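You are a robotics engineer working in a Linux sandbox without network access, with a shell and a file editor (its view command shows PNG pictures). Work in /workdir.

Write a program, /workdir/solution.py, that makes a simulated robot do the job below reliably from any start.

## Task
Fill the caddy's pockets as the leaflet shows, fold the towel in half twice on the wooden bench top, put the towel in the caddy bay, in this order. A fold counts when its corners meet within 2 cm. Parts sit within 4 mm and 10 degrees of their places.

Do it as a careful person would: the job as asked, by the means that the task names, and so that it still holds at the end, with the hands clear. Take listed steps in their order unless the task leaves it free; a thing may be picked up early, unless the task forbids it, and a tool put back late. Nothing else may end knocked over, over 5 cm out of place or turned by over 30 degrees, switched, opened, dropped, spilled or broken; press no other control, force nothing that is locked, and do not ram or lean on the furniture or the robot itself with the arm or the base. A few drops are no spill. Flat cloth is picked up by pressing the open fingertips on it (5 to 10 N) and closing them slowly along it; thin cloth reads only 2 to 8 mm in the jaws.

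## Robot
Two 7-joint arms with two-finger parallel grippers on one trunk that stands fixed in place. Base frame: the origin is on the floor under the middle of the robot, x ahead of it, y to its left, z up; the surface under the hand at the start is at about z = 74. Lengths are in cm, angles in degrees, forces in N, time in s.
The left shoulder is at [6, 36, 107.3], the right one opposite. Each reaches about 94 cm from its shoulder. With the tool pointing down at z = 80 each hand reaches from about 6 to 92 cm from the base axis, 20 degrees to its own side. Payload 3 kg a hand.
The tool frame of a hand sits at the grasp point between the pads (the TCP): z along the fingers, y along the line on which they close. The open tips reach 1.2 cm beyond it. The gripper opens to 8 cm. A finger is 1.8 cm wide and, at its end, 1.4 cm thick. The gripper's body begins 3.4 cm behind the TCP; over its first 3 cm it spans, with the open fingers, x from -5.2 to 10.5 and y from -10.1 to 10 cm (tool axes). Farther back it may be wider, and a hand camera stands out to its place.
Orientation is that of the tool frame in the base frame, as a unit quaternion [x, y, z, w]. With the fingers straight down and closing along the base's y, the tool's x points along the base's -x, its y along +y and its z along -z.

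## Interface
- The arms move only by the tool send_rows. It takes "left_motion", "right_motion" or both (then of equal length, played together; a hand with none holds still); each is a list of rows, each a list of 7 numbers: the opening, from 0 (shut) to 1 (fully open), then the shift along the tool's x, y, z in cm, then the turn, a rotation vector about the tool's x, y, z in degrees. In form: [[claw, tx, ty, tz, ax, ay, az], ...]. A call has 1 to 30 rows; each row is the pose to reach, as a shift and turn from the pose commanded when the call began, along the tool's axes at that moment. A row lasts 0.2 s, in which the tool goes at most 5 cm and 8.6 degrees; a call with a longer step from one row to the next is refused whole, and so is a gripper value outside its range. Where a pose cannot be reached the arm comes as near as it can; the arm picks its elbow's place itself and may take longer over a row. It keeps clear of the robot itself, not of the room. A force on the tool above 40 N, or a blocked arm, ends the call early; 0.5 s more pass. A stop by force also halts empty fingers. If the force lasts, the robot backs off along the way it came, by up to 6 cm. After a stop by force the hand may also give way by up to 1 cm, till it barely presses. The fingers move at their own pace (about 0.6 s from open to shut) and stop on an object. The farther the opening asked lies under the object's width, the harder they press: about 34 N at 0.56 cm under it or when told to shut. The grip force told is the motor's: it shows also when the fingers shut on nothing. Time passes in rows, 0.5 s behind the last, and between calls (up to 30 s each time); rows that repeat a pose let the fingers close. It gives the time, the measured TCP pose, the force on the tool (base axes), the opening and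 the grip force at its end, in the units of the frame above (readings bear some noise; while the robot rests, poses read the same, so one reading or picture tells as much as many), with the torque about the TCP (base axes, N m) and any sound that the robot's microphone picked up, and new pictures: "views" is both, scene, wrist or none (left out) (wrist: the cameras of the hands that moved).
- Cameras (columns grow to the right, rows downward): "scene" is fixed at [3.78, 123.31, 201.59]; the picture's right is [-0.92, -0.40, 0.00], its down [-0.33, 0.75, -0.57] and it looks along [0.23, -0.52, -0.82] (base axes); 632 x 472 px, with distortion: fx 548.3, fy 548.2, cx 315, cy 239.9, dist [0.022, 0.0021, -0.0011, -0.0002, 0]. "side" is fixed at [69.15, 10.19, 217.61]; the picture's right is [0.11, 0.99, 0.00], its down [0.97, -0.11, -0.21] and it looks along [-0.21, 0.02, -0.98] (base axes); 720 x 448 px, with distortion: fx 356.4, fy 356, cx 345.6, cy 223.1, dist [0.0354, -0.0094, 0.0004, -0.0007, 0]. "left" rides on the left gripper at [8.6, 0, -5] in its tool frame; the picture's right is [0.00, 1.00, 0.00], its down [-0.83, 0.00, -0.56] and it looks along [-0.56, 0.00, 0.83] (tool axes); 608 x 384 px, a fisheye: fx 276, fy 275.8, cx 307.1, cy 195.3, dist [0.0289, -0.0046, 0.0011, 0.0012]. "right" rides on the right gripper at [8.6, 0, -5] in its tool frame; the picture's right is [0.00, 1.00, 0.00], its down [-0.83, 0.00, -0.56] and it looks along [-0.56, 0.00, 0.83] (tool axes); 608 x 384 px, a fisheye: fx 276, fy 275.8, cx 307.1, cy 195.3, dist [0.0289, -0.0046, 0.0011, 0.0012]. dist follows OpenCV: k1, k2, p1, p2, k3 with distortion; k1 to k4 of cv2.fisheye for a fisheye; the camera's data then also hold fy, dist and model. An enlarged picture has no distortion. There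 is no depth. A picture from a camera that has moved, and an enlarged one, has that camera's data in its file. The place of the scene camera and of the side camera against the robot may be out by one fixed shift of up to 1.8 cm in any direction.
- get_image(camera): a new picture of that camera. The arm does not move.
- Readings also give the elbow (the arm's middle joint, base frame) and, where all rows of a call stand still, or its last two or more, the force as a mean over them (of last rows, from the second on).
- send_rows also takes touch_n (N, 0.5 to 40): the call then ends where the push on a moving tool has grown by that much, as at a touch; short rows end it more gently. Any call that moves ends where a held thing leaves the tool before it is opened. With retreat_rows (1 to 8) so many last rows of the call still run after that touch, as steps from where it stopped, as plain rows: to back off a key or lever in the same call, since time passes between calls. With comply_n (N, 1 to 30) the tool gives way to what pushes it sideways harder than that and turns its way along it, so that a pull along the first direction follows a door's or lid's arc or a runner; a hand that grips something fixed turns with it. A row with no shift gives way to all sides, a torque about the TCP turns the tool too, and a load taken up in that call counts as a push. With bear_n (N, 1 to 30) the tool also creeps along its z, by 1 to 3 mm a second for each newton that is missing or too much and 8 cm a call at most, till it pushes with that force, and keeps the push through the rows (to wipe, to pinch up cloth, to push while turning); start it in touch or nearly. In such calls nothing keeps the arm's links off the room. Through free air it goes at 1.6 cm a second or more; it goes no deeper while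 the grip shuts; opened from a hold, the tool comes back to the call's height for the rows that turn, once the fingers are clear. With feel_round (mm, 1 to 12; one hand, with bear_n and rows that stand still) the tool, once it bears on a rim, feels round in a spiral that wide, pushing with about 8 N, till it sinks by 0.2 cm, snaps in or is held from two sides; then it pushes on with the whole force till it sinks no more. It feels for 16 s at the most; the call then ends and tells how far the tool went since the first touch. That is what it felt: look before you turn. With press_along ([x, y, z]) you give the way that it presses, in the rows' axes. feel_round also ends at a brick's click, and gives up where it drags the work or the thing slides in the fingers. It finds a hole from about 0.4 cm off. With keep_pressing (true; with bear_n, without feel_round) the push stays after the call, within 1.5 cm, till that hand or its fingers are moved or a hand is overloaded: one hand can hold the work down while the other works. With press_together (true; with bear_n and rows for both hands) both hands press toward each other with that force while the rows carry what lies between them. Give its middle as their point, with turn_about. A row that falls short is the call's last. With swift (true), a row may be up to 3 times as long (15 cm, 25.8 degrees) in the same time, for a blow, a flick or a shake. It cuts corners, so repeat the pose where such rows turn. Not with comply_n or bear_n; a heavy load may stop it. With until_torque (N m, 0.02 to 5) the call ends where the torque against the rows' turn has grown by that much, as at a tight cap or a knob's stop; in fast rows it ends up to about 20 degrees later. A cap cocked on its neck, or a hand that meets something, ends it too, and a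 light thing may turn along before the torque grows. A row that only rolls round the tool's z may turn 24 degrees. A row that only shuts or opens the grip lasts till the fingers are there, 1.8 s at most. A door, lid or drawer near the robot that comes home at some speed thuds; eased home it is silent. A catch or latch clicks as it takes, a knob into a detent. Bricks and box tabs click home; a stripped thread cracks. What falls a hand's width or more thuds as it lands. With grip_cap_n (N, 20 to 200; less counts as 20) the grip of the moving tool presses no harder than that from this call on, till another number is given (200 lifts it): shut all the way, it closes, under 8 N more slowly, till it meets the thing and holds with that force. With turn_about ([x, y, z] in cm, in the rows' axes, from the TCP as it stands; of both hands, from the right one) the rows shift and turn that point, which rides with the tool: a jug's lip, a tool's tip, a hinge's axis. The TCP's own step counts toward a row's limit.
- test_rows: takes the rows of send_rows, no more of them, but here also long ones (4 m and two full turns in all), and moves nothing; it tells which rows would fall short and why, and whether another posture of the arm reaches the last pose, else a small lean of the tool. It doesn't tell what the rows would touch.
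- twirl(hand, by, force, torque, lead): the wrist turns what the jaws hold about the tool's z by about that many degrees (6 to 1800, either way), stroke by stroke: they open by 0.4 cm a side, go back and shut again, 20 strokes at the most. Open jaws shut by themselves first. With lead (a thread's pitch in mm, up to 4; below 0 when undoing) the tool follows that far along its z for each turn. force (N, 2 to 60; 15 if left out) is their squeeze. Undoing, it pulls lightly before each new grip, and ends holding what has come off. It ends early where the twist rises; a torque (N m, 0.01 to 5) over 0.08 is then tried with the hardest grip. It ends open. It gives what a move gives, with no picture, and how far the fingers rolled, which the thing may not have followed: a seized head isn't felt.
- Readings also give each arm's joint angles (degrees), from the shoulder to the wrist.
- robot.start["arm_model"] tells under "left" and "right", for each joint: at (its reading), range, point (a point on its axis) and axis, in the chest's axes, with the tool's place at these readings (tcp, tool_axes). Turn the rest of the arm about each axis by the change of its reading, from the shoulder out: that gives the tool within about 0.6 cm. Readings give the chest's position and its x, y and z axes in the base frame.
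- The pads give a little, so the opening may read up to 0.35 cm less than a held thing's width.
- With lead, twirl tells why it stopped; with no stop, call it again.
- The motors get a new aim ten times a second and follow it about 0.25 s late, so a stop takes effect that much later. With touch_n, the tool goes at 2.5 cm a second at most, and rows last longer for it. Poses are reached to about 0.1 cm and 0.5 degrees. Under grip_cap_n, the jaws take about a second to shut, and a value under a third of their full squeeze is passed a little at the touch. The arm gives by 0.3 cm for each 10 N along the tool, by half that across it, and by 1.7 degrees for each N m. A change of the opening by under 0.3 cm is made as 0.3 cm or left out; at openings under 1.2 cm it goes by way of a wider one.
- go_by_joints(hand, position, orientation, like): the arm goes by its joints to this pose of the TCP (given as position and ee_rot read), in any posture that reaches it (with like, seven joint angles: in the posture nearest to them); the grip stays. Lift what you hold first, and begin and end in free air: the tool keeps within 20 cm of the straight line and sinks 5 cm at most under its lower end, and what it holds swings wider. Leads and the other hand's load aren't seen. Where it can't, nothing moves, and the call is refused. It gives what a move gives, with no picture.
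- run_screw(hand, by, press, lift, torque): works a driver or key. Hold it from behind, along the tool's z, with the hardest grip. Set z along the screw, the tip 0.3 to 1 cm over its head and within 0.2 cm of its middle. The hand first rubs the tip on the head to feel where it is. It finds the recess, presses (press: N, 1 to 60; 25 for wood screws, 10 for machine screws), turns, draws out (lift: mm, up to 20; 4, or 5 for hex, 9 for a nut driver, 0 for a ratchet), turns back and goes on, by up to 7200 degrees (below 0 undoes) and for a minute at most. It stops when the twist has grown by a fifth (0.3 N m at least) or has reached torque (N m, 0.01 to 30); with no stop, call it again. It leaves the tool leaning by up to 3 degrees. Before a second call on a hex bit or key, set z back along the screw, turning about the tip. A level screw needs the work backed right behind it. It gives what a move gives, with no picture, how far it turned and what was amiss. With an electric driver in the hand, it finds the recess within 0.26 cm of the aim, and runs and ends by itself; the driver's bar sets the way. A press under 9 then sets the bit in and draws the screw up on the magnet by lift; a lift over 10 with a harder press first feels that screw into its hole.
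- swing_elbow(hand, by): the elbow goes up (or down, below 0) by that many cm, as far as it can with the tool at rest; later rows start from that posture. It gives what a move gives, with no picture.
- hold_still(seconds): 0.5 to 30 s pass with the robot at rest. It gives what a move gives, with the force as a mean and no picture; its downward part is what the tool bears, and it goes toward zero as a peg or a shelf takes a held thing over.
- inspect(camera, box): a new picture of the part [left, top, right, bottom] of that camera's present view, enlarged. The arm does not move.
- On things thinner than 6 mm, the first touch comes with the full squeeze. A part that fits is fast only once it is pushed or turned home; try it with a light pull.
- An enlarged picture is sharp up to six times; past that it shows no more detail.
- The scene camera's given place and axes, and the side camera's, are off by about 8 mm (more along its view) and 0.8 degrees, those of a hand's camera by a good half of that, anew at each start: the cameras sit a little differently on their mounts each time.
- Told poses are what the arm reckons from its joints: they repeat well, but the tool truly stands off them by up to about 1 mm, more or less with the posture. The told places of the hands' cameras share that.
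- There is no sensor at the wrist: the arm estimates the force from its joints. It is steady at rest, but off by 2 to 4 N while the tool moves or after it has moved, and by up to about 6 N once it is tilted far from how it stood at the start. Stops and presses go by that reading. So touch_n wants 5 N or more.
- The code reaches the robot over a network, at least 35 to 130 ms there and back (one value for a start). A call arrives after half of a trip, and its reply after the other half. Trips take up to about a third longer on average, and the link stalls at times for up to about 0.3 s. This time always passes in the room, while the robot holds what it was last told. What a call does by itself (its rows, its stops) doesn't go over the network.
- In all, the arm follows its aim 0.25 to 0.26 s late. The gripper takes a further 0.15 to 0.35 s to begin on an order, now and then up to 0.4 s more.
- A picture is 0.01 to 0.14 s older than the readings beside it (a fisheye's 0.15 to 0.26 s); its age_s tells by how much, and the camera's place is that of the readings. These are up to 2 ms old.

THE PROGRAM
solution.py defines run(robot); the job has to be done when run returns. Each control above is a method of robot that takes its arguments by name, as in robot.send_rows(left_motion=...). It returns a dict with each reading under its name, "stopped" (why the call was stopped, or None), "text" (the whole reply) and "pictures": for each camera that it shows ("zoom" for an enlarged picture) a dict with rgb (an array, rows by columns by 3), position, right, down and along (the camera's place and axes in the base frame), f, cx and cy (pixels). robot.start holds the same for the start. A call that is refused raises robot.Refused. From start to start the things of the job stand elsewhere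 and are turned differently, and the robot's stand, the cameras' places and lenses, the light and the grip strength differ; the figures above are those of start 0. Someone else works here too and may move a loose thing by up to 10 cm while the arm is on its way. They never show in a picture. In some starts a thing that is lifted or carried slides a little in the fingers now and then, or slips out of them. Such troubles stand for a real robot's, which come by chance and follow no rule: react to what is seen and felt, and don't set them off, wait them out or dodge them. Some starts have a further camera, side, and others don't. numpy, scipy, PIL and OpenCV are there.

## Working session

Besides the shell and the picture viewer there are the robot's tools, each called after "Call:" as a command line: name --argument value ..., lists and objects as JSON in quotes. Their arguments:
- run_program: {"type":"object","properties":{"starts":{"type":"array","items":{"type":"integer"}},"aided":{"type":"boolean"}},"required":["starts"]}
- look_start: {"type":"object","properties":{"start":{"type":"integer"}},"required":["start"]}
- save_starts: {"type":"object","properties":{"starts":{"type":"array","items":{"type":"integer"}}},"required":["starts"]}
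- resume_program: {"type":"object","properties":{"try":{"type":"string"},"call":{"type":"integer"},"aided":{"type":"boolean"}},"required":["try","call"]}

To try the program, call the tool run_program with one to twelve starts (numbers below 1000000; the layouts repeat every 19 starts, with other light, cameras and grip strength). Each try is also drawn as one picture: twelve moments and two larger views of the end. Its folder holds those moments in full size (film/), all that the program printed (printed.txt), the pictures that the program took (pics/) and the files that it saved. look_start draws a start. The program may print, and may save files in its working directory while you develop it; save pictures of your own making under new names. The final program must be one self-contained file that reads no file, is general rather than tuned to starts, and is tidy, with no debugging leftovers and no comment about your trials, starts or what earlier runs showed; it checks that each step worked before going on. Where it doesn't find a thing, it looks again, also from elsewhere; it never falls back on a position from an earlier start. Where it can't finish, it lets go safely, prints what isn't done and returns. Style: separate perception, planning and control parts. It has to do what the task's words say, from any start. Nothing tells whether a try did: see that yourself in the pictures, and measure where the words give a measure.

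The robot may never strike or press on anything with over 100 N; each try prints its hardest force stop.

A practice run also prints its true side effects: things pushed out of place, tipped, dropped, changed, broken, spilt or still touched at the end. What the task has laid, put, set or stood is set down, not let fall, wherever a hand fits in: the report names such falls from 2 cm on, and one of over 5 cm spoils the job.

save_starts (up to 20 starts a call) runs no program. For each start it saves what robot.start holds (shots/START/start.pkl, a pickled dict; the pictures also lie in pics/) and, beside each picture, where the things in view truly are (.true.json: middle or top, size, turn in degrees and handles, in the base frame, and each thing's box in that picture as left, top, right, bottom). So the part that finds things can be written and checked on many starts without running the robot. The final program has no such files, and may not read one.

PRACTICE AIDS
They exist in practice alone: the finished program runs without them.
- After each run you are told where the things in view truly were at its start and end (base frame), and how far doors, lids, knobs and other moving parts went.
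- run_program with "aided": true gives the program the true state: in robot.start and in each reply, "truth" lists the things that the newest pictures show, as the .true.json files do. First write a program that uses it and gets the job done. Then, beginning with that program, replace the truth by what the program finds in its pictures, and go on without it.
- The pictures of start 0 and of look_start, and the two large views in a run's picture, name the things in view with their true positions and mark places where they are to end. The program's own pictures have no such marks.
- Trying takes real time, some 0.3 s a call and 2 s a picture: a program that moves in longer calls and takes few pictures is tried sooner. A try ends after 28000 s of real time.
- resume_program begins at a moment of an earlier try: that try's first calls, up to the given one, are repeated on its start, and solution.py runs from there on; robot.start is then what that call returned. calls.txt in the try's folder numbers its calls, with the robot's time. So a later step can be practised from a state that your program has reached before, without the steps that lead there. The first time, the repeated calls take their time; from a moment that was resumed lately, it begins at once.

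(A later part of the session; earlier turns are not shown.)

```bash
cd /workdir && python lh.py 102 1018 1014 1017 1011 1009 1019 1022 1023 1025; grep -h -E "@ rise|@ pressed" runs/102_*/log.txt | cut -c1-260
```

```text
== 1018 prep 
  #0 round 50.6  L(42,29)w0.26 #5T0.14 Rair0.2 len38.3 [1.5,0.1,-0.4] SPAN 43.0 2.7 #7 choice 0 
  #8 round 129.0 E R(39,31)w0.2 L(60,60)w0.46 SPAN 31.6 4.0 
  #11 round 181.8 E R(60,29)w0.38 L(62,61)w0.41 SPAN 32.5 2.9 
  #14 round 238.2 E R(61,28)w0.32 L(62,62)w0.78 SPAN 33.4 5.2 
  #17 round 295.3  L(50,47)w0.23 #21T0.11 Rair0.23 len22.4 [1.2,-0.0,-0.1] #26T0.29 Lair0.17 len38.5 [2.1,-0.5,3.6] SPAN 45.7 2.4 #28 choice 1 L(42,48)w0.2 SPAN 38.5 6.2 ! STUCK time cap 
== 1014 prep 
  #0 round 46.6  L(61,40)w0.44 #5T0.23 Rair0.18 len32.6 [1.5,-0.0,-0.9] #10T0.35 Lair0.18 len39.8 [2.0,0.0,-0.5] SPAN 45.6 0.3 #12 choice 0 
  #13 round 158.2 E R(42,28)w0.22 L(60,62)w0.18 SPAN 34.5 3.3 
  SPREAD 209.5 #16 REDO 
  #18 round 258.2 E L(42,33)w0.22 #22T0.39 Rair0.18 len35.5 [2.3,-0.0,-0.0] #27T0.71 Lair0.18 len41.4 [2.1,0.0,-1.3] SPAN 45.4 0.8 #29 choice 0 
  #30 round 368.1  !  375.1 stopped in row 6 (left hand): the force on the tool passed its limit at 40 N (the r L(40,46)w0.3 #35T0.8 #39T0.62 Rair0.18 len42.9 [2.8,0.2,1.4] SPAN 45.5 0.9 ! STUCK time cap 
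== 1017 prep 
  #0 round 50.1  L(52,53)w0.23 #5T0.26 Rair0.2 len42.6 [0.9,-0.0,-1.8] SPAN 45.2 2.6 #7 choice 1 L(43,46)w0.2 SPAN 36.8 3.6 
  #9 round 157.6  L(59,66)w0.2 #14T0.08 Rair0.26 len37.8 [0.5,-1.0,-2.9] #19T0.46 Lair0.2 len35.0 [2.3,0.1,1.6] SPAN 45.1 3.4 #21 choice 1 L(40,45)w0.23 SPAN 34.9 2.5 
  #23 round 293.8 E R(55,27)w0.3 L(36,61)w0.26 SPAN 32.5 4.9 ! by joints left [54.6,5.3,-104.2,127.8,6.5,53.3,-143.7] 
  #26 round 351.5 E R(61,28)w0.89 L(62,60)w0.2 SPAN 34.9 6.9 !  SHORT [[0.35,0.58],[0.84,0.88]] [<[60.91 62.38 85.07] yaw 89.8 z [-0. -0. -1.]>,<[60.81 2 ! STUCK time cap 
== 1011 prep 
  #0 round 48.4  L(57,47)w0.26 #5T0.26 Rair0.18 len41.8 [0.8,0.1,-1.4] SPAN 43.5 3.0 #7 choice 0 
  #8 round 126.2 E R(40,30)w0.22 L(62,62)w0.18 SPAN 32.1 3.3 
  #11 round 176.5 E R(36,26)w0.26 L(40,64)w0.22 SPAN 36.1 4.4 
  SPREAD 229.3 #14 
== 1009 prep 
  #0 round 51.2  L(62,41)w0.61 #5T0.12 Rair0.23 len32.6 [1.4,0.0,-1.0] #10T0.59 Lair0.2 len41.4 [1.0,0.0,-1.7] SPAN 45.5 -0.7 #12 choice 1 L(39,48)w0.29 SPAN 35.1 2.8 
  SPREAD 177.6 #14 
== 1019 prep 
  #0 round 48.3  !  56.2 stopped in row 8 (left hand): the force on the tool passed its limit at 40 N (the re L(38,31)w0.24 #5T0.26 Rair0.19 len40.3 [1.9,0.0,-0.4] SPAN 45.8 2.3 #7 choice 1 !  117.7 stopped in row 6 (left hand): the force on the tool passed its limit at 40 N (the r L(42,47)w0.26 SPAN 37.3 4.9 
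  SPREAD 152.0 #9 
== 1022 prep 
  #0 round 47.0  !  55.2 stopped in row 7 (left hand): the force on the tool passed its limit at 40 N (the re L(43,35)w0.28 #5T0.1 Rair0.16 len40.2 [1.8,0.1,1.8] SPAN 45.8 2.9 #7 choice 1 L(41,46)w0.24 SPAN 36.5 2.8 
  #9 round 146.4 E R(33,28)w0.2 L(36,65)w0.24 SPAN 35.6 6.3 
  SPREAD 199.4 #12 
== 1023 prep 
  #0 round 46.9  !  57.3 stopped in row 14 (left hand): the force on the tool passed its limit at 40 N (the r L(37,30)w0.36 #5T0.14 Rair0.19 len40.5 [1.8,0.2,0.6] SPAN 45.9 2.8 #7 choice 1 !  120.3 stopped in row 7 (left hand): the force on the tool passed its limit at 40 N (the r L(42,47)w0.22 SPAN 37.2 4.6 
  SPREAD 152.0 #9 
== 1025 prep 
  #0 round 49.4  L(41,51)w0.23 #5T0.36 Rair0.23 len41.5 [2.3,0.0,1.5] SPAN 44.4 2.8 #7 choice 0 
  #8 round 129.1  !  137.4 stopped in row 10 (left hand): the force on the tool passed its limit at 40 N (the  L(40,32)w0.23 #13T0.24 Rair0.2 len43.1 [1.3,-0.0,-0.8] SPAN 45.5 3.0 #15 choice 0 
  #16 round 209.3 E R(42,33)w0.23 L(64,58)w0.43 SPAN 32.3 4.8 
  #19 round 261.3 E R(36,27)w0.27 L(35,63)w0.23 SPAN 31.8 4.8 
  SPREAD 313.2 #22 [1216] @ rise 0.19 top 0.5 | pairs 1.0 1.3 max 1.7 [36.1, 62.0] [[0.0, 0.0, 0.1], [-0.3, -0.7, 0.7], [-1.0, -0.1, 1.1], [0.0, -0.4, 1.8]]
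[1262] @ pressed 0.26 | pairs 0.9 1.1 max 1.5 [36.1, 62.0] [[0.0, 0.0, 0.1], [-0.3, -0.7, 0.6], [-1.0, -0.1, 1.0], [-0.1, -0.2, 1.6]]
[1500] @ rise 0.14 top 1.1 | pairs 1.4 1.0 max 1.7 [59.4, 6.8] [[0.0, 0.0, 0.7], [0.6, 1.2, 1.2], [0.9, 0.7, 1.7], [0.0, 0.7, 2.2]]
[1532] @ pressed 0.25 | pairs 1.5 1.0 max 1.6 [59.4, 6.7] [[0.0, 0.0, 0.7], [0.6, 1.3, 1.1], [1.0, 0.8, 1.6], [0.1, 0.7, 2.1]]
[1336] @ rise -0.36 top 0.5 | pairs 0.5 0.9 max 0.9 [35.4, 61.8] [[0.0, 0.0, 0.1], [-0.1, -0.4, 0.4], [-0.2, -0.8, 0.5], [0.3, -0.1, 0.4]]
[1385] @ pressed -0.30 | pairs 0.5 0.9 max 0.9 [35.4, 61.8] [[0.0, 0.0, 0.1], [-0.1, -0.4, 0.4], [-0.2, -0.8, 0.5], [0.3, -0.1, 0.5]]
[1039] @ rise 0.02 top 0.5 | pairs 0.4 0.5 max 0.7 [35.2, 61.4] [[0.0, 0.0, 0.4], [0.0, -0.4, 0.5], [-0.5, -0.3, 0.8], [-0.2, 0.1, 0.9]]
[1094] @ pressed 0.05 | pairs 0.4 0.6 max 0.7 [35.2, 61.4] [[0.0, 0.0, 0.4], [0.0, -0.4, 0.5], [-0.5, -0.3, 0.7], [-0.2, 0.2, 0.8]]
[1349] @ rise 0.24 top 1.1 | pairs 0.5 0.3 max 0.5 [59.4, 7.0] [[0.0, 0.0, 1.3], [0.0, 0.5, 1.3], [0.2, 0.4, 1.6], [-0.1, 0.3, 1.6]]
[1382] @ pressed 0.25 | pairs 0.5 0.4 max 0.6 [59.4, 6.9] [[0.0, 0.0, 1.3], [0.0, 0.5, 1.3], [0.3, 0.5, 1.5], [0.0, 0.3, 1.6]]
[1188] @ rise 0.64 top 0.5 | pairs 1.4 0.8 max 1.4 [36.7, 61.6] [[0.0, 0.0, 0.4], [-0.8, -1.1, 0.9], [-0.7, 0.0, 0.7], [-0.9, 0.0, 1.5]]
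[1236] @ pressed -0.12 | pairs 1.2 0.8 max 1.2 [36.7, 61.6] [[0.0, 0.0, 0.3], [-0.9, -0.8, 0.5], [-0.7, 0.0, 0.3], [-1.0, 0.0, 1.0]]
[1458] @ rise 0.21 top 1.1 | pairs 1.2 0.9 max 1.5 [57.7, 6.9] [[0.0, 0.0, 0.7], [0.9, 0.7, 0.9], [0.8, 0.2, 0.9], [1.0, 0.6, 1.7]]
[1489] @ pressed 0.02 | pairs 1.1 0.8 max 1.4 [57.8, 6.8] [[0.0, 0.0, 0.7], [0.8, 0.7, 0.9], [0.7, 0.2, 0.9], [0.9, 0.7, 1.5]]
[1028] @ rise -0.43 top 0.5 | pairs 0.2 0.7 max 1.0 [36.2, 61.2] [[0.0, 0.0, 0.1], [0.0, -0.1, 0.3], [-0.8, 0.2, 0.5], [-0.4, 0.8, 0.6]]
[1079] @ pressed -0.34 | pairs 0.2 0.8 max 1.0 [36.2, 61.2] [[0.0, 0.0, 0.1], [0.0, -0.1, 0.3], [-0.8, 0.2, 0.5], [-0.3, 0.8, 0.6]]
[1383] @ rise -0.29 top 1.1 | pairs 0.4 0.4 max 0.9 [58.1, 7.2] [[0.0, 0.0, 0.7], [0.1, 0.2, 1.0], [0.7, 0.1, 1.3], [0.4, -0.1, 1.4]]
[1414] @ pressed -0.41 | pairs 0.4 0.4 max 0.9 [58.1, 7.1] [[0.0, 0.0, 0.7], [0.1, 0.3, 1.0], [0.7, 0.2, 1.3], [0.4, 0.0, 1.4]]
```

```bash
cd /workdir && cat src/d_towel.py
```

```text
# ======================================================================================
# Perception: the towel
# ======================================================================================

CROSS_STRIPES = (5.7, 19.5)     # from a corner to where the first two stripes meet the long edge
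CELL_CM = 0.2
BENCH_GRID = np.stack(np.meshgrid(np.arange(24, 84, CELL_CM), np.arange(-20, 100, CELL_CM), [TABLE + 0.15],
                                  indexing='ij'), -1)[:, :, 0]


def round_brush(radius):
    return cv2.getStructuringElement(cv2.MORPH_ELLIPSE, (2 * int(radius / CELL_CM) + 1,) * 2)


def cells_at(points):
    """The column and row of BENCH_GRID under each point."""
    return (points - BENCH_GRID[0, 0])[..., 1::-1] / CELL_CM


def in_sight(view, solids, height):
    """The cells of BENCH_GRID that a view shows, with some solids (each given by its corners) in the way."""
    eye, hidden = view.pose.p, np.zeros(BENCH_GRID.shape[:2], np.uint8)
    for corners in solids:
        spots = eye + (corners - eye) * (BENCH_GRID[0, 0, 2] + height - eye[2]) / np.minimum(corners[:, 2:] - eye[2], -1)
        cv2.fillConvexPoly(hidden, cv2.convexHull(np.int32(cells_at(spots).round())), 1)
    return (sample(view.clear, view.project(BENCH_GRID + height * Z)) > 0.5) & (cv2.dilate(hidden, round_brush(0.2)) == 0)


def is_red(r, g, b, tinge):
    """The towel's colour, with at most so much of a yellow tinge."""
    return (r - g > 0.2 * r + 8) & (g - b < tinge * (r - g)) & (b - g < 0.4 * (r - g))


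def towel_mask(view, grid, seen):
    """The cells of a grid in which a view shows the towel: red cloth, and the pale stripes that adjoin it."""
    r, g, b = np.moveaxis(sample(view.rgb, view.project(grid)) + 6, -1, 0)
    red = cv2.morphologyEx(np.uint8(seen & is_red(r, g, b, 0.21)), cv2.MORPH_OPEN, round_brush(0.4))
    pale = seen & (r * b > 0.96 * g * g) & (r > 1.06 * g) & (g - b < 0.14 * r) & (r > 70)
    cloth = cv2.morphologyEx(red | pale & cv2.dilate(red, round_brush(1.0)), cv2.MORPH_OPEN, round_brush(0.2))
    return cv2.morphologyEx(cloth, cv2.MORPH_CLOSE, round_brush(0.8)) > 0


def find_towel(views, caddy, height=0.0):
    """The towel's outline. From two sides, its raised parts count where they stand."""
    walls, grid = [caddy(solid.corners) for solid in CADDY_BODY[1:]], BENCH_GRID + height * Z
    seen = np.array([in_sight(view, walls, height) for view in views])
    masks = np.array([towel_mask(view, grid, cells) for view, cells in zip(views, seen)])
    mask = ndimage.binary_fill_holes(largest_patch(masks.any(0) & (masks | ~seen).all(0)))
    colours = np.array([sample(view.rgb, view.project(grid)) + 1 for view in views])
    pale = (ramp(colours[..., 1] / colours[..., 0], 0.42, 0.6) * masks).max(0)
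    return Outline(mask, seen.any(0), np.float32(pale * cv2.erode(np.uint8(mask), round_brush(0.4))))


def rise_at(corner, view, caddy, height):
    """How far the towel stands above a height at a corner, by how far beyond it a slanted view shows the cloth."""
    sight, points = corner - view.pose.p, find_towel([view], caddy, height).points - corner
    beyond = points[np.linalg.norm(points, axis=1) < 5, :2] @ sight[:2]
    return max(beyond, default=0.0) * -sight[2] / (sight[:2] @ sight[:2])


def spot_tips(view, holder):
    """Where a view shows the lowest tips of the towel that hangs from a point, in the upright plane through that point."""
    aside = unit(np.cross(holder - view.pose.p, Z))
    upright = Pose(holder, np.array([-Z, aside, np.cross(aside, Z)]).T) @ Pose(-BENCH_GRID[0, BENCH_GRID.shape[1] // 2])
    grid = upright(BENCH_GRID)
    seen = (sample(view.clear, view.project(grid)) > 0.5) & (abs((grid - holder) @ aside) < 20)
    red = seen & is_red(*np.moveaxis(sample(view.rgb, view.project(grid)) + 6, -1, 0), 0.55)
    outline = Outline(largest_patch(ndimage.binary_closing(red | towel_mask(view, grid, seen), np.ones((7, 3)))), seen)
    tips = [corner.tip for corner in outline.corners if corner.tip[0] > outline.points[:, 0].max() - 3]
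    cloth = BENCH_GRID[outline.mask]
    return [upright(cloth[np.linalg.norm(cloth - tip, axis=1) < 3.4].mean(0)) for tip in tips]


def meeting_point(eyes, spots):
    """How far the lines of sight from some eyes to some spots miss a common point, and that point."""
    across = np.eye(3) - np.einsum('ni,nj->nij', *[unit(np.subtract(spots, eyes))] * 2)
    point = np.linalg.solve(across.sum(0), np.einsum('nij,nj->i', across, eyes))
    return np.linalg.norm(np.einsum('nij,nj->ni', across, point - eyes), axis=1).max(), point


def find_tip(views, holder):
    """A point just inside the hanging towel's lowest tip, on which some level views agree; or None."""
    eyes = np.array([view.pose.p for view in views])
    matches = [meeting_point(eyes, spots) for spots in itertools.product(*[spot_tips(view, holder) for view in views])]
    LOG('tips', [(round(float(m), 2), p) for m, p in matches])  # DEV
    points = [point for miss, point in matches if miss < 0.8 and np.linalg.norm((point - holder)[:2]) < 13]
    return min(points, key=lambda point: point[2], default=None)


@dataclass(eq=False)
class Corner:
    """A convex corner of the towel's outline."""
    tip: np.ndarray
    sides: np.ndarray       # the directions in which the outline leaves the tip: clockwise, anticlockwise
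    straight: np.ndarray    # how far the outline runs straight along each of them

    @property
    def angle(self):
        return angle_between(*self.sides)

    @property
    def outward(self):
        return -unit(self.sides.sum(0))

    @property
    def doubt(self):
        """Near 0 for what looks like a true corner of the cloth, lying flat."""
        return max(self.angle - 92, (88 - self.angle) / 3, 0) / 15 + np.maximum(7 - self.straight, 0).sum() / 6

    def __repr__(self): return f'({self.tip[0]:.1f},{self.tip[1]:.1f} a{self.angle:.0f} s{self.straight[0]:.0f}/{self.straight[1]:.0f})'  # DEV


class Outline:
    """The towel's outline on the bench: points at even spacing, anticlockwise."""

    def __init__(self, mask, seen, pale=None):
        self.mask, self.pale, self.area = mask, pale, mask.sum() * CELL_CM ** 2
        self.points = np.zeros((0, 3))
        self.all_corners, self.corners = [], []     # the second list leaves out those that may be partly hidden
        if self.area < 10:
            return
        ring = max(cv2.findContours(np.uint8(mask), cv2.RETR_EXTERNAL, cv2.CHAIN_APPROX_NONE)[0], key=len)[:, 0]
        ring = ndimage.gaussian_filter1d(BENCH_GRID[ring[:, 1], ring[:, 0]], 1.0, axis=0, mode='wrap')
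        ring = ring if np.cross(ring, np.roll(ring, -1, 0))[:, 2].sum() > 0 else ring[::-1]
        along = np.r_[0, np.cumsum(np.linalg.norm(np.roll(ring, -1, 0) - ring, axis=1))]
        self.points = np.stack([np.interp(np.arange(0, along[-1], CELL_CM), along[:-1], axis, period=along[-1])
                                for axis in ring.T], -1)
        span = int(3.0 / CELL_CM)
        back, ahead = (unit(np.roll(self.points, shift, 0) - self.points) for shift in (span, -span))
        bend = np.degrees(np.arctan2(np.cross(ahead, back)[:, 2], -(ahead * back).sum(1)))
        peaks = (bend > 40) & (bend == ndimage.maximum_filter1d(bend, 2 * span, mode='wrap'))
        free = sample(cv2.erode(np.float32(seen), round_brush(0.6), borderValue=0), cells_at(self.points)) > 0.5
        self.all_corners = [self._corner(index) for index in np.flatnonzero(peaks)]
        self.corners = list(itertools.compress(self.all_corners, free[peaks]))

    def _corner(self, index):
        ring = np.roll(self.points, -index, 0)
        runs = [ring[:len(ring) // 2:-1], ring[:len(ring) // 2]]
        lines = [fit_line(run[int(0.8 / CELL_CM):int(5.0 / CELL_CM)]) for run in runs]
        (start, way), (other_start, other_way) = lines
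        tip = start + way * np.cross(other_start - start, other_way)[2] / (np.cross(way, other_way)[2] + 1e-9)
        tip = tip if np.linalg.norm(tip - ring[0]) < 0.9 else ring[0]
        return Corner(tip, np.array([way, other_way]), np.array([straight_length(run) for run in runs]))

    def long_side(self, corner):
        """The direction of a corner's side, if the stripes show it as a long edge that nothing lies on; else None."""
        stripe, shift, skew, depth = np.meshgrid(CROSS_STRIPES, np.arange(-2.8, 1.5, 0.2), np.linspace(-0.24, 0.24, 7),
                                                 np.arange(1.5, 6, 0.5), indexing='ij')
        along = (stripe + shift + skew * (depth - 3.5))[..., None]
        for way, turning in zip(corner.sides, (-Z, Z)):
            pale = sample(self.pale, cells_at(corner.tip + along * way + depth[..., None] * np.cross(turning, way)))
            if pale.mean(-1).max((1, 2)).min() > 0.75:
                return way
        return None

    def nearest(self, point, within):
        """The corner nearest to a point, or None."""
        near = [corner for corner in self.corners if np.linalg.norm((corner.tip - point)[:2]) < within]
        return min(near, key=lambda corner: np.linalg.norm(corner.tip - point), default=None)

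    def closest_point(self, point):
        return self.points[np.linalg.norm(self.points - point, axis=1).argmin()]

    def bulge(self, first, second):
        """How far the outline strays from the straight line between two corners."""
        return max(np.linalg.norm(self.closest_point(point) - point) for point in np.linspace(first.tip, second.tip, 20))

    def inner_points(self):
        """Points well inside the outline, the innermost first."""
        depth = ndimage.distance_transform_edt(self.mask)[::5, ::5] * CELL_CM
        return BENCH_GRID[::5, ::5][depth > 2.8][np.argsort(-depth[depth > 2.8])]

    def extent(self, way):
        """How far the outline reaches back and forth along a direction."""
        return np.percentile(self.points @ way, (4, 96))


class Sheet:
    """The rectangle that the folded towel fills; its first side is the one nearest to a given direction."""

    def __init__(self, outline, near):
        self.outline = outline
        angle = cv2.minAreaRect(np.float32(outline.points[:, :2]))[2]
        self.along = turn(Z, heading(near) + wrap(angle - heading(near), 90)) @ X
        self.across = np.cross(self.along, Z)
        axes = np.array([self.along, self.across])
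        extents = np.array([outline.extent(way) for way in axes])
        self.middle, self.size = extents.mean(1) @ axes + outline.points[0, 2] * Z, np.ptp(extents, axis=1)
        self.notches = np.array([np.linalg.norm(self.rim(*signs) - self.spot(*signs))
                                 for signs in itertools.product((-1, 1), repeat=2)])

    def spot(self, along, across):
        """A point on the sheet; -1 and 1 stand for its edges."""
        return self.middle + (along * self.size[0] * self.along + across * self.size[1] * self.across) / 2

    def rim(self, along, across):
        """Where the towel's outline comes nearest to a point on the sheet."""
        return self.outline.closest_point(self.spot(along, across))

    def is_like(self, size, slack, notch):
        """Is it a rectangle of a size, with corners that lack no more than a notch?"""
        return abs(self.size - size).max() < slack and self.notches.max() < notch

    def __repr__(self): return f'sheet {self.middle[:2]} h{heading(self.along):.0f} size {self.size} notch {self.notches}'  # DEV


def fit_line(points):
    """A point on the line that fits some points best, and its direction from the first toward the last."""
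    way = np.linalg.svd(points - points.mean(0), full_matrices=False)[2][0]
    return points.mean(0), way * np.sign(way @ (points[-1] - points[0]))


def straight_length(run):
    """How far a run of points keeps close to its chord."""
    for end in range(10, len(run), 3):
        chord = run[end] - run[3]
        if abs(np.cross(run[3:end] - run[3], unit(chord))[:, 2]).max() > 0.35 + 0.02 * np.linalg.norm(chord):
            return np.linalg.norm(run[end - 3] - run[0])
    return np.linalg.norm(run[-1] - run[0])


def find_bench_edge(views, y_from, y_to):
    """The x of the wooden bench's near edge, by each of the views that show it from over the bench."""
    strip = BENCH_GRID[:int(16 / CELL_CM), (BENCH_GRID[0, :, 1] > y_from) & (BENCH_GRID[0, :, 1] < y_to)] - 0.15 * Z
    edges = []
    for view in views:
        rgb = sample(view.rgb, view.project(strip))
        rise = ndimage.gaussian_filter1d(np.percentile(rgb[..., 1] - rgb[..., 2], 65, axis=1), 1.5, order=1)
        top = int(rise.argmax())
        if rise[top] > 3 and view.pose.p[0] > strip[top, 0, 0] + 2:
            near = slice(max(top - 3, 0), top + 4)
            edges.append(np.average(strip[near, 0, 0], weights=np.maximum(rise[near], 0) ** 2))
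    return edges
```

```bash
cd /workdir && cat mont.py; cat t25.py; ls runs/102_start1018/; python mont.py v/m.png 5 340 0 runs/102_start1018/o0[7-9].png runs/102_start1018/o1[0-9].png runs/102_start1018/o2[89].png
```

```text
import sys,glob
from PIL import Image, ImageDraw
def mont(files,out,n=3,w=600,rot=0,label=True):
    ims=[]
    for f in files:
        im=Image.open(f).convert('RGB') if isinstance(f,str) else Image.fromarray(f)
        if rot: im=im.rotate(rot,expand=True)
        im=im.resize((w,int(im.height*w/im.width)),Image.LANCZOS)
        if label and isinstance(f,str): ImageDraw.Draw(im).text((3,3),f.split('/')[-1][:-4],fill=(255,0,255),font_size=16)
        ims.append(im)
    h=max(i.height for i in ims); m=(len(ims)+n-1)//n
    M=Image.new('RGB',(w*min(n,len(ims)),h*m))
    for i,im in enumerate(ims): M.paste(im,((i%n)*w,(i//n)*h))
    M.save(out,quality=90)
if __name__=='__main__':
    mont(sys.argv[5:],sys.argv[1],int(sys.argv[2]),int(sys.argv[3]),int(sys.argv[4]))
exec(open('dev.py').read())
import json
CAM=Pose((8.6,0,-5),np.array([[0,1,0],[-.829,0,-.559],[-.559,0,.829]]).T)
def view(f,m):
    j=json.load(open(f[:-4]+'.json')); j['rgb']=np.array(__import__('PIL.Image').Image.open(f).convert('RGB'))
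    v=View(j,m,None,8.0); v.tool=v.told@CAM.inv(); return v
def state(run):
    p,R,leaf,bare,cl,wall,mounts=pickle.load(open(f'runs/{run}/state.pkl','rb')); return Pose(p,R),wall,Mount(*mounts['left'])
if __name__=='__main__':
  for s in (38,39,40,41,42,43,46,47,48,49,52,53):
    caddy,wall,m=state(f'090_start{s}'); fs=sorted(glob.glob(f'runs/090_start{s}/pics/*_left.png'))
    V=[view(f,m) for f in fs]; V=[v for v in V if v.pose.p[2]>108 and v.pose.p[1]>wall+10][:8]
    print(s,caddy.p,np.round(find_bench_edge(V,wall+5,wall+45),2))
calls.txt
film
film.png
log.txt
o00.png
o01.png
o02.png
o03.png
o04.png
o05.png
o06.png
o07.png
o08.png
o09.png
o10.png
o11.png
o12.png
o13.png
o14.png
o15.png
o16.png
o17.png
o18.png
o19.png
o20.png
o21.png
o22.png
o23.png
o24.png
o25.png
o26.png
o27.png
o28.png
o29.png
pics
printed.txt
solution.py
state.pkl
```

View /workdir/v/m.png

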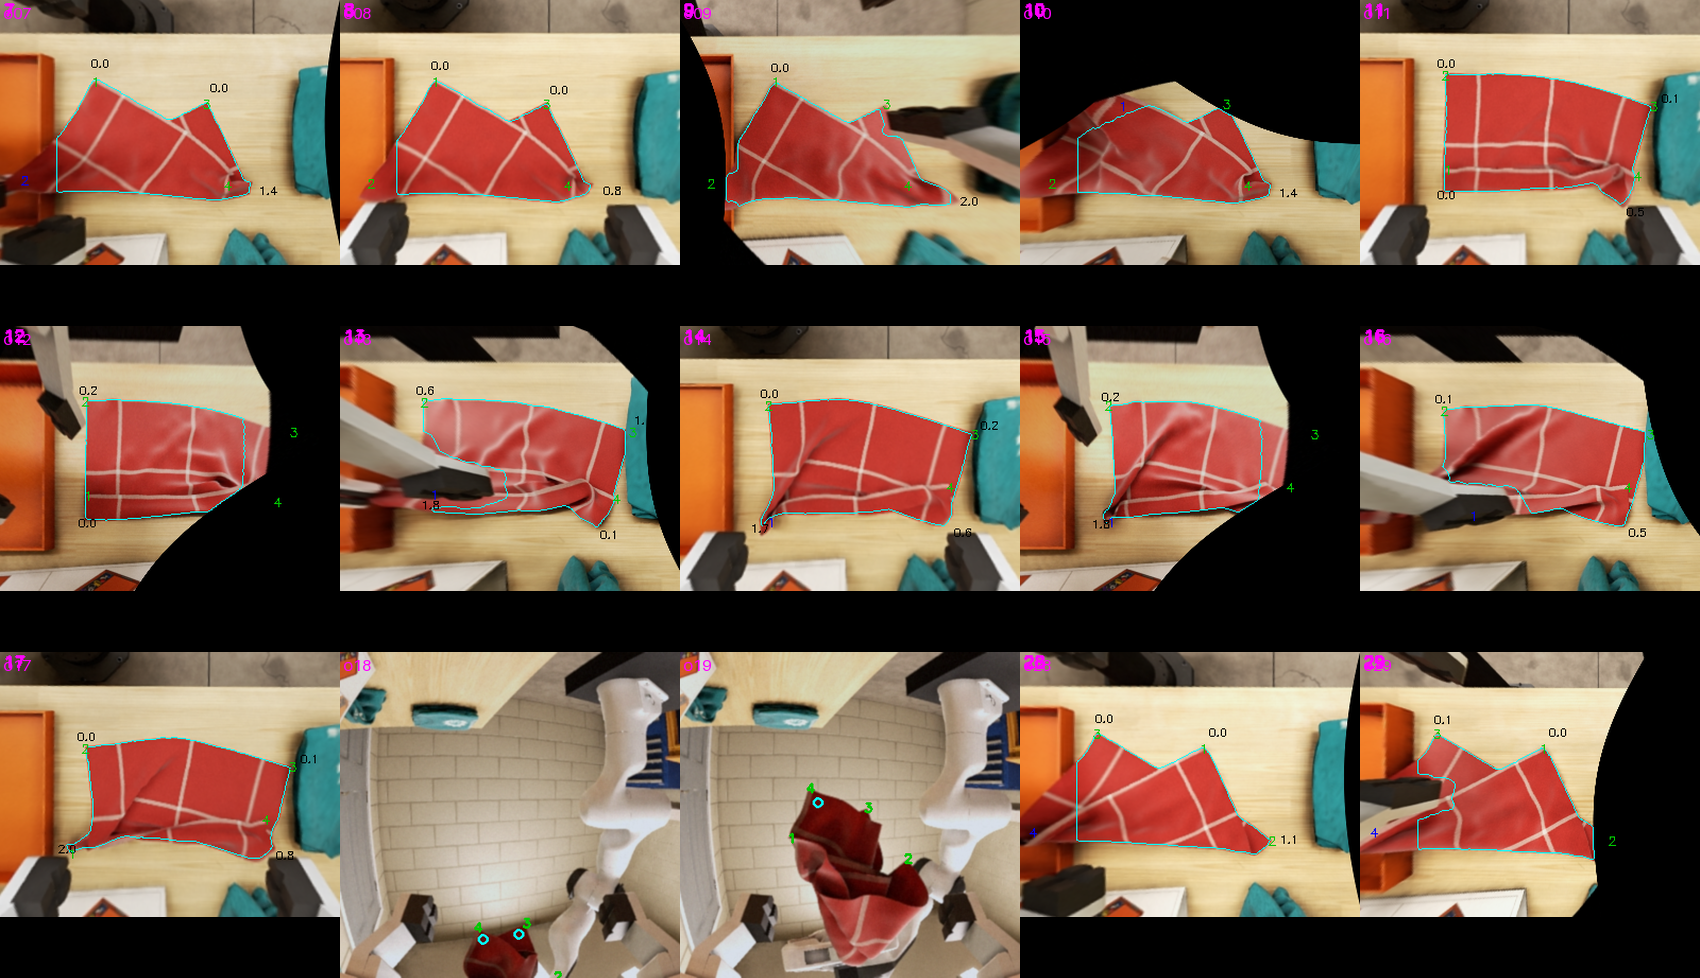

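```bash
cd /workdir && python mont.py v/m.png 5 340 0 runs/102_start1016/o{12,13,16,17,18,29,31}.png runs/102_start1035/o{16,17,20,27,28,35,37}.png runs/102_start1054/o{12,14,21,22,29,31,34}.png;  python mont.py v/m2.png 5 340 0 runs/102_start1014/o{12,13,16,17,18,29,30}.png runs/102_start1017/o{07,09,21,23,26}.png runs/102_start1011/o{07,08,11,14}.png runs/102_start1025/o{07,08,15,16,19,22}.png runs/102_start1022/o{07,09,12}.png
```

```text
(no output)
```

View /workdir/v/m.png

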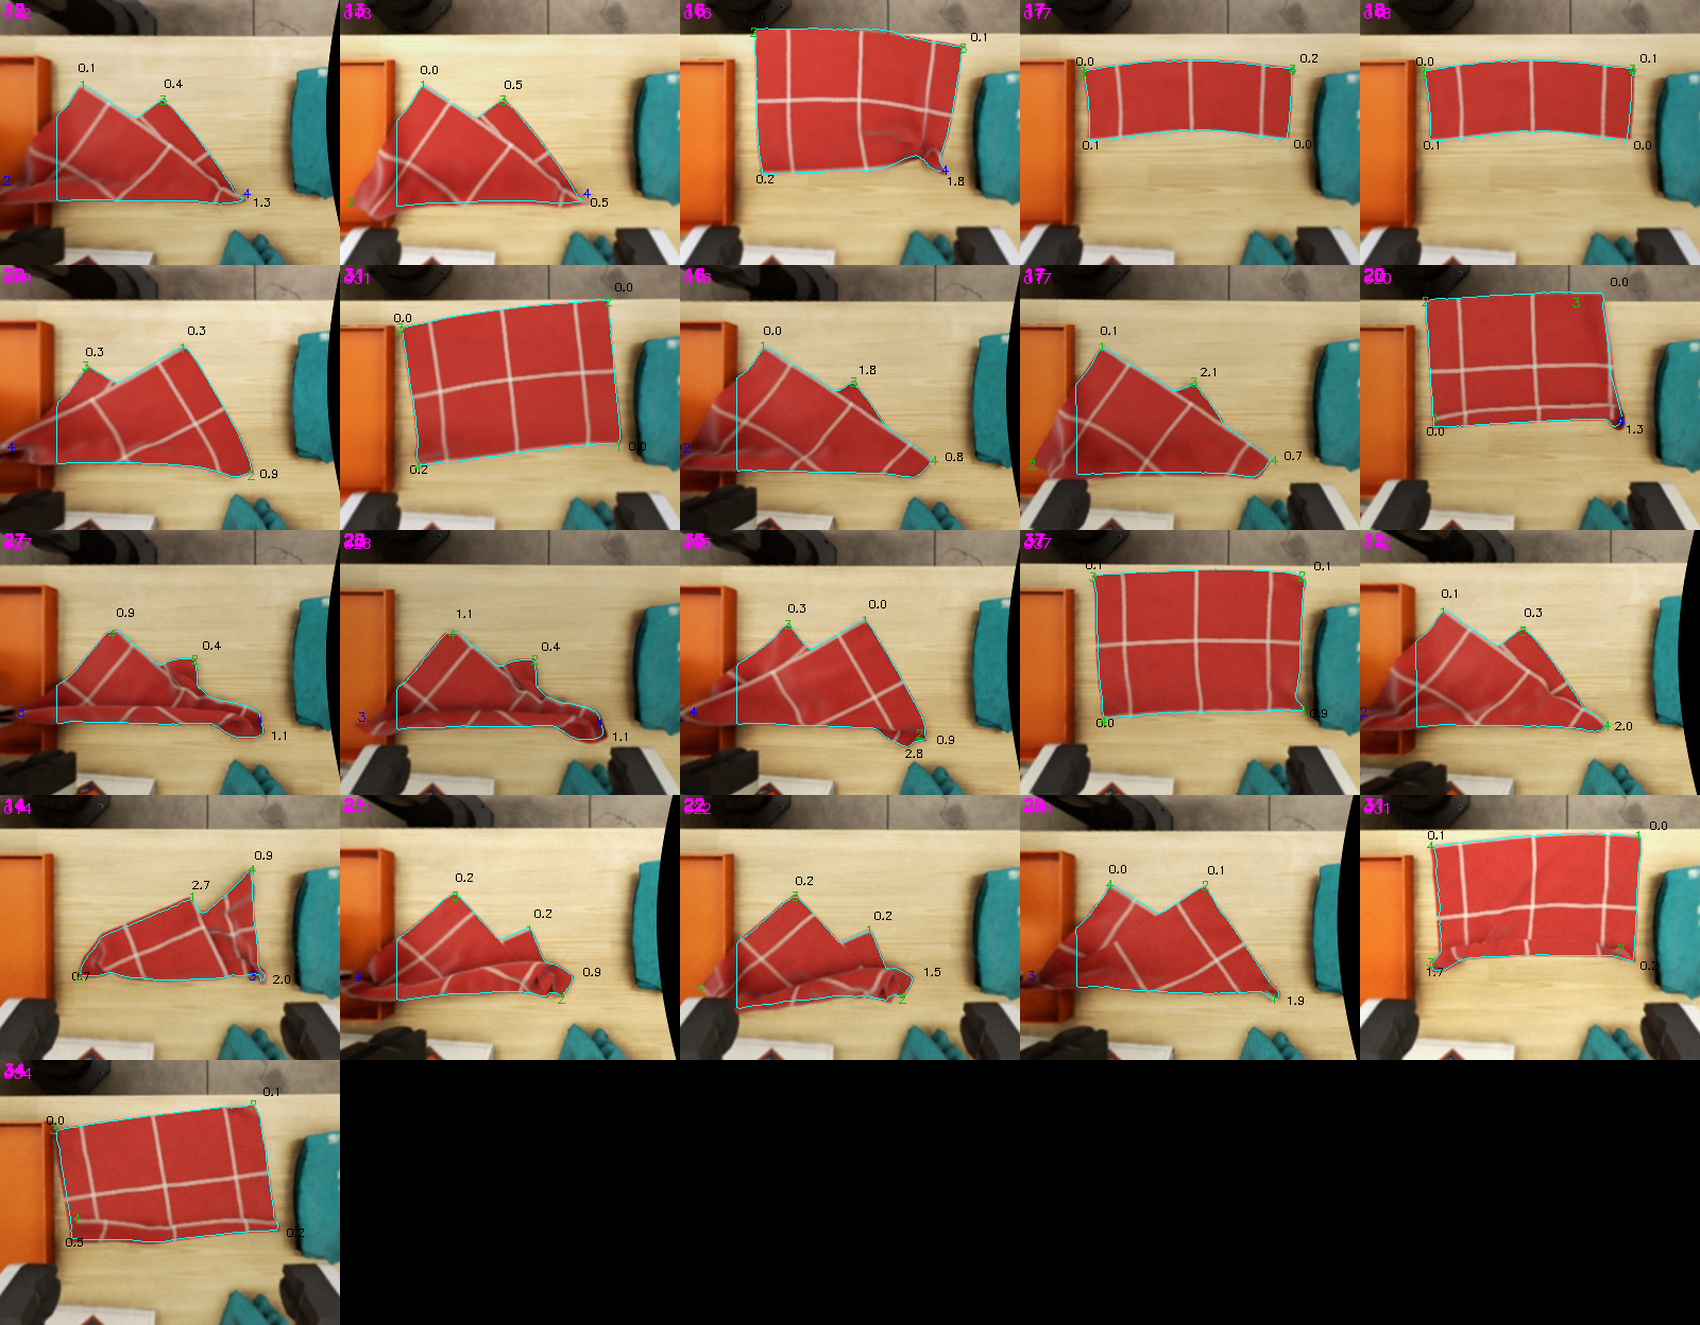

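View /workdir/v/m2.png

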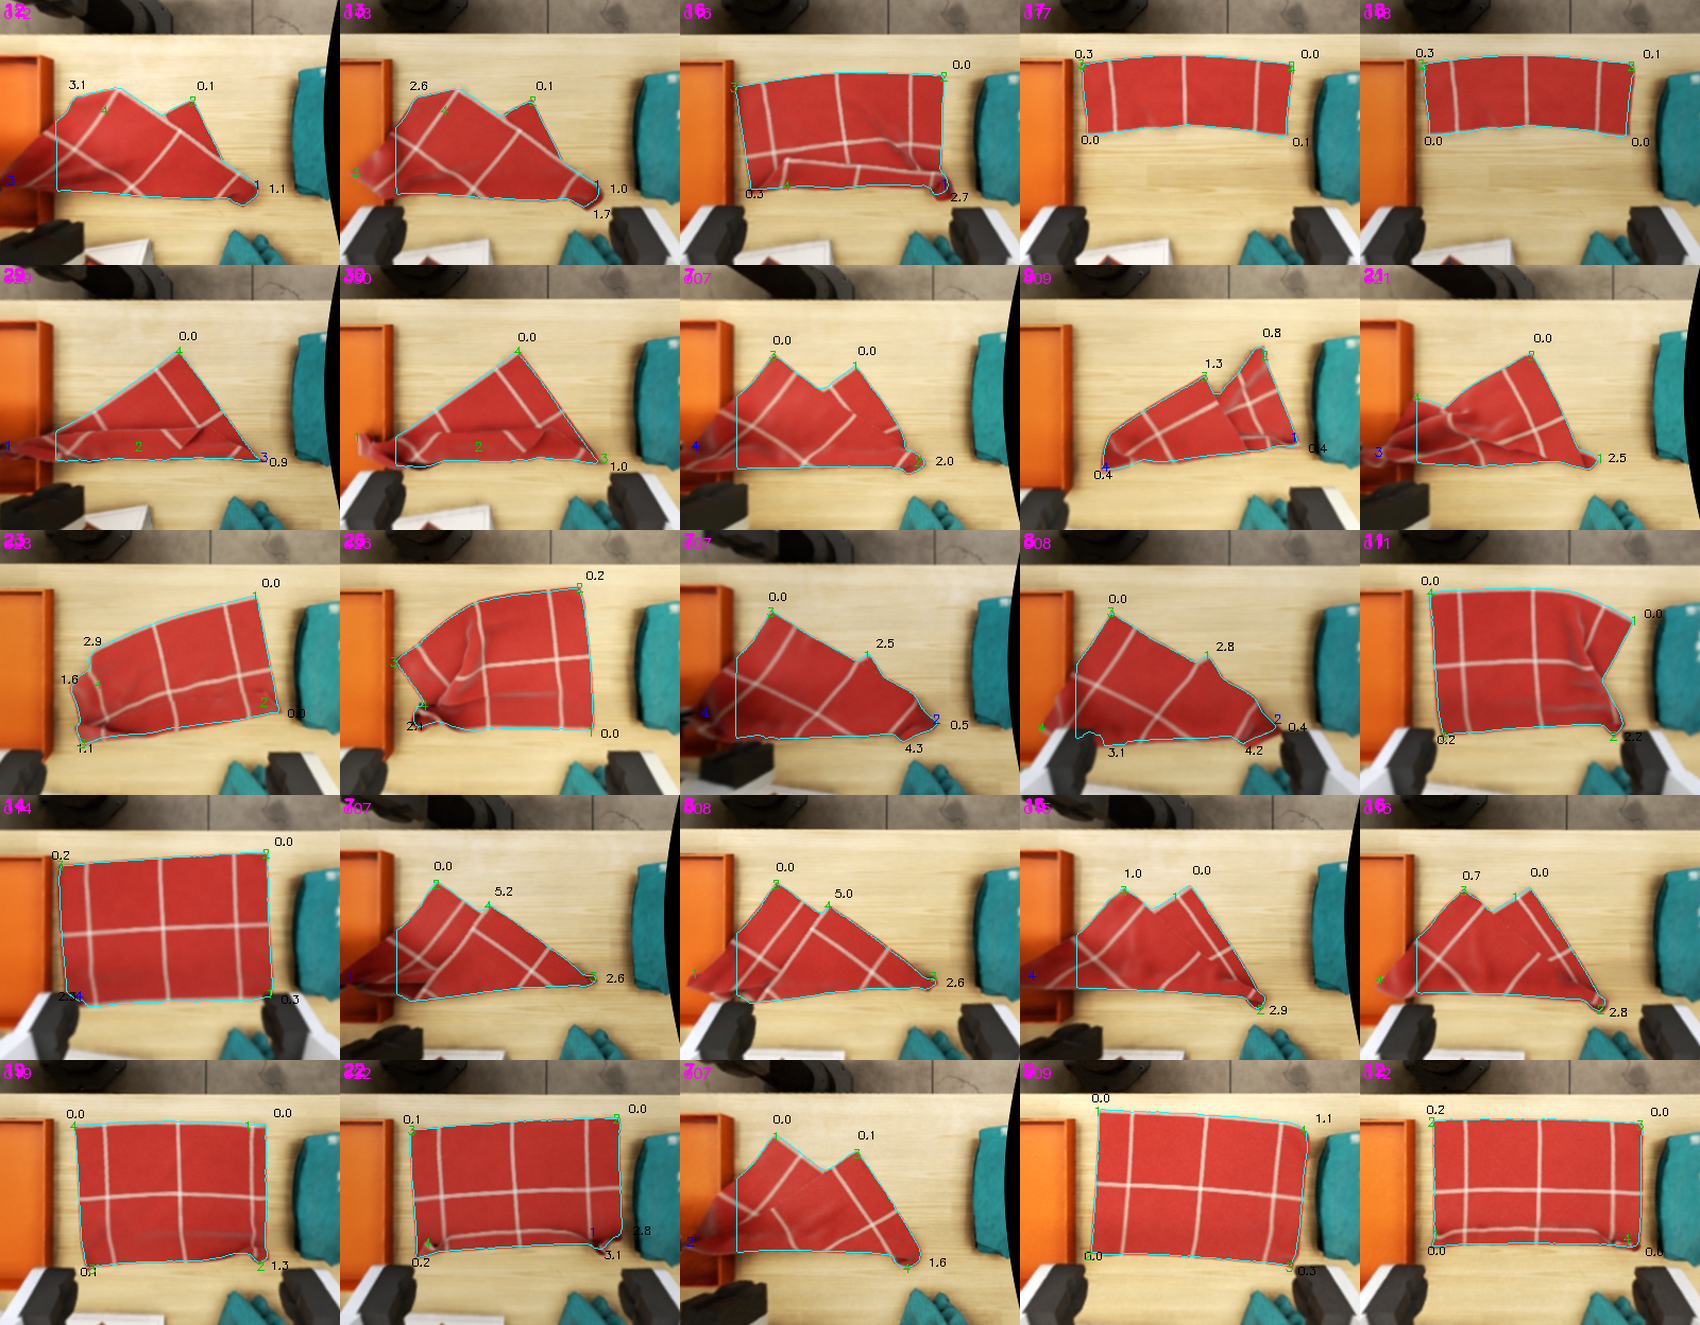

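```bash
cd /workdir && cat t39.py; cat t41.py; cat dev.py; cat r_t1.py; grep -h "@ sheet" runs/102_start1016/log.txt runs/102_start1014/log.txt | cut -c1-330
```

```text
exec(open('t28.py').read().split("if __name__=='__main__':\n  for s in (65")[0])
import re
def scene_of(run):
    p,R,leaf,bare,clutter,wall,mounts=pickle.load(open(f'runs/{run}/state.pkl','rb'))
    return Scene(Pose(p,R),leaflet=None if leaf is None else Pose(leaf),bare=bare,clutter=clutter)
if __name__=='__main__':
  for d in sorted(glob.glob('runs/099_start*')+glob.glob('runs/10[01]_start*')):
    run,s=d[5:8],int(d[-2:]); relief=Relief(scene_of(d[5:]),clutter_height=4.2)
    for V,caddy,wall in surveys(run,s):
        if len(V)!=1: continue
        o=find_towel(V,caddy)
        if o.area<100 or o.points[:,0].max()<57.5 or o.points[:,0].min()<33: continue
        A=vec(58,wall-7,74)
        a=[c for c in o.corners if leads_to(o,c,A)]
        E=long_edges(o)
        print(run,s,'L' if a else '-',[(e.left,e.right,[(lambda p:p and (int(p.yaw),int(angle_between(p.turn[:,2],-Z))))(corner_pinch(h,c,relief)) for h,c in zip(HANDS,(e.left,e.right))]) for e in E][:2] if not a else len(E))
exec(open('t39.py').read().split("if __name__=='__main__':\n  for d in")[0])
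for run,s in (('101',85),('100',66),('099',66),('101',84),('101',77)):
    relief=Relief(scene_of(f'{run}_start{s}'),clutter_height=4.2)
    for V,caddy,wall in surveys(run,s):
        if len(V)!=2: continue
        o=find_towel(V,caddy)
        if o.area<800: continue
        e=flat_edge(o); print(run,s,round(wall,1),o.all_corners,bool(e))
        if e:
            inward=np.cross(e.along,Z)
            for hand,corner,way in (('left',e.left,-e.along),('right',e.right,e.along)):
                end=o.closest_point(corner.tip+13.6*inward)
                for inset in (1.6,2.4,3.2):
                    p=ridge_pinch(hand,end+inset*way,-inward,HOLD_YAW[hand])
                    print('   ',hand,p.edge[:2],p.turn is not None and (round(angle_between(p.turn[:,2],-Z)),round(relief.clearance(p.pose(lift=0.3)(hand_points(p.opening))),1)),end='')
                print()
import glob
for f in sorted(glob.glob('/workdir/src/*.py')): exec(compile(open(f).read(),f,'exec'))
from mont import mont
KN={'spare servo':SERVO,'grease pot':POT,'fuse case':FUSES,'spare motor':MOTOR,'purple cell':CELL,'battery pack':BATTERY}
def mk(d,h,m): return View(d['pictures'][h],m,Pose(d[h+'_position'],Rotation.from_quat(d[h+'_ee_rot']).as_matrix()),d[h+'_width'])
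def draw(v,items,k=1,col=(0,255,255)):
    im=cv2.resize(v.raw,None,fx=k,fy=k,interpolation=cv2.INTER_CUBIC)
    for solids,pose in items:
        for s in solids:
            o=outline(s,pose,v,.15)
            if o is not None:
                for u in o[1]: cv2.circle(im,tuple(np.round((u+.5)*k-.5).astype(int)),0,col,-1)
    return im
def load(n,h='right',run='029'):
    D=pickle.load(open(f'runs/{run}_start{n}/data.pkl','rb')); m=Mount(); V=[mk(d,h,m) for d in D]; balance_colours(V[0])
    for v in V: v.refresh()
    T=list({(t['name'],tuple(t['centre'])):t for d in D for t in d['truth'] if 'centre' in t}.values())
    return V,T,calibrate(V,spot_caddy(V[0]))
NS=(19,20,21,22,23,24,25,27,28,29,31,33)
def compare(parts,T):
    o=[]
    for p in parts:
        c=p.pose((p.kind.corners.min(0)+p.kind.corners.max(0))/2); t=min((t for t in T if KN.get(t['name']) is p.kind),key=lambda t:np.linalg.norm(c-t['centre']))
        o.append(f"{p.kind.name[:4]} e{np.linalg.norm(c-t['centre']):.2f} q{p.quality:.2f}"+(f" T{p.tilt:.0f}/{t['tilt']}" if t['tilt'] or p.tilt>1 else '')+(f" y{wrap(heading(p.pose.R[:,0])-t['yaw']):.0f}" if not p.kind.round else ''))
    return '; '.join(o)
def load_scene(n):
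    V,T,caddy=load(n); sc=Scene(caddy,find_board(V,caddy),find_leaflet(V,caddy)); return V,T,sc
NK={k.name:k for k in KN.values()}
def saved_scene(n):
    c,b,l,bare,cl,ps=pickle.load(open(f'v/p{n}.pkl','rb')); return Scene(c,b,l,bare,cl,[Part(NK[k],p,s) for k,p,s in ps])

def quick_scene(arms):
    k = Kitting(arms); arms.go('left', PARKING['left'])
    first, caddy = k.sight_caddy(); middle = caddy((0, -20, 2))
    views = [first] + [k.view_from(middle + offset, *angles) for offset, *angles in (((0, 0, 0), -60, 40, 32), ((0, -2, 0), 90, 48, 32), ((11, -1, 0), 130, 15, 27))]
    scene = Scene(calibrate(views, caddy)); scene.leaflet = find_leaflet(views, scene.caddy)
    f = Cloth(arms, scene); f.prepare(); arms.wall = f.wall
    pickle.dump((scene.caddy.p, scene.caddy.R, scene.leaflet and scene.leaflet.p, scene.bare, scene.clutter, f.wall, {h: (m.error, m.gain) for h, m in arms.mounts.items()}), open('state.pkl', 'wb'))
    return f
def restore(arms, run):
    p, R, leaf, bare, clutter, wall, mounts = pickle.load(open(f'/workdir/runs/{run}/state.pkl', 'rb'))
    scene = Scene(Pose(p, R), leaflet=None if leaf is None else Pose(leaf), bare=bare, clutter=clutter)
    for h, (e, g) in mounts.items(): arms.mounts[h].error, arms.mounts[h].gain = e, g
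    f = Cloth(arms, scene); f.note_caddy(scene.caddy); arms.wall = f.wall; f.edges = [30.42]
    return f
def variant():
    n = int(open('/workdir/variant.txt').read()); open('/workdir/variant.txt', 'w').write(str(n + 1)); return n
[1087] @ sheet [42.75 54.99] h90 size [38.43 14.71] notch [1.62 0.29 1.58 0.89] area 518 | pairs 0.8 0.8 max 39.6 [36.9, 74.4] [[0.0, 0.0, 0.9], [0.2, 0.1, 0.1], [0.8, -39.1, 0.1], [0.4, -39.5, 0.6]]
[1081] @ sheet [41.87 44.49] h90 size [39.   14.91] notch [1.75 0.9  1.56 0.8 ] area 528 | pairs 0.6 1.0 max 40.0 [36.2, 64.2] [[0.0, 0.0, 0.2], [0.5, 0.4, 0.1], [0.4, -38.9, 0.1], [-0.3, -39.6, 0.3]]
```

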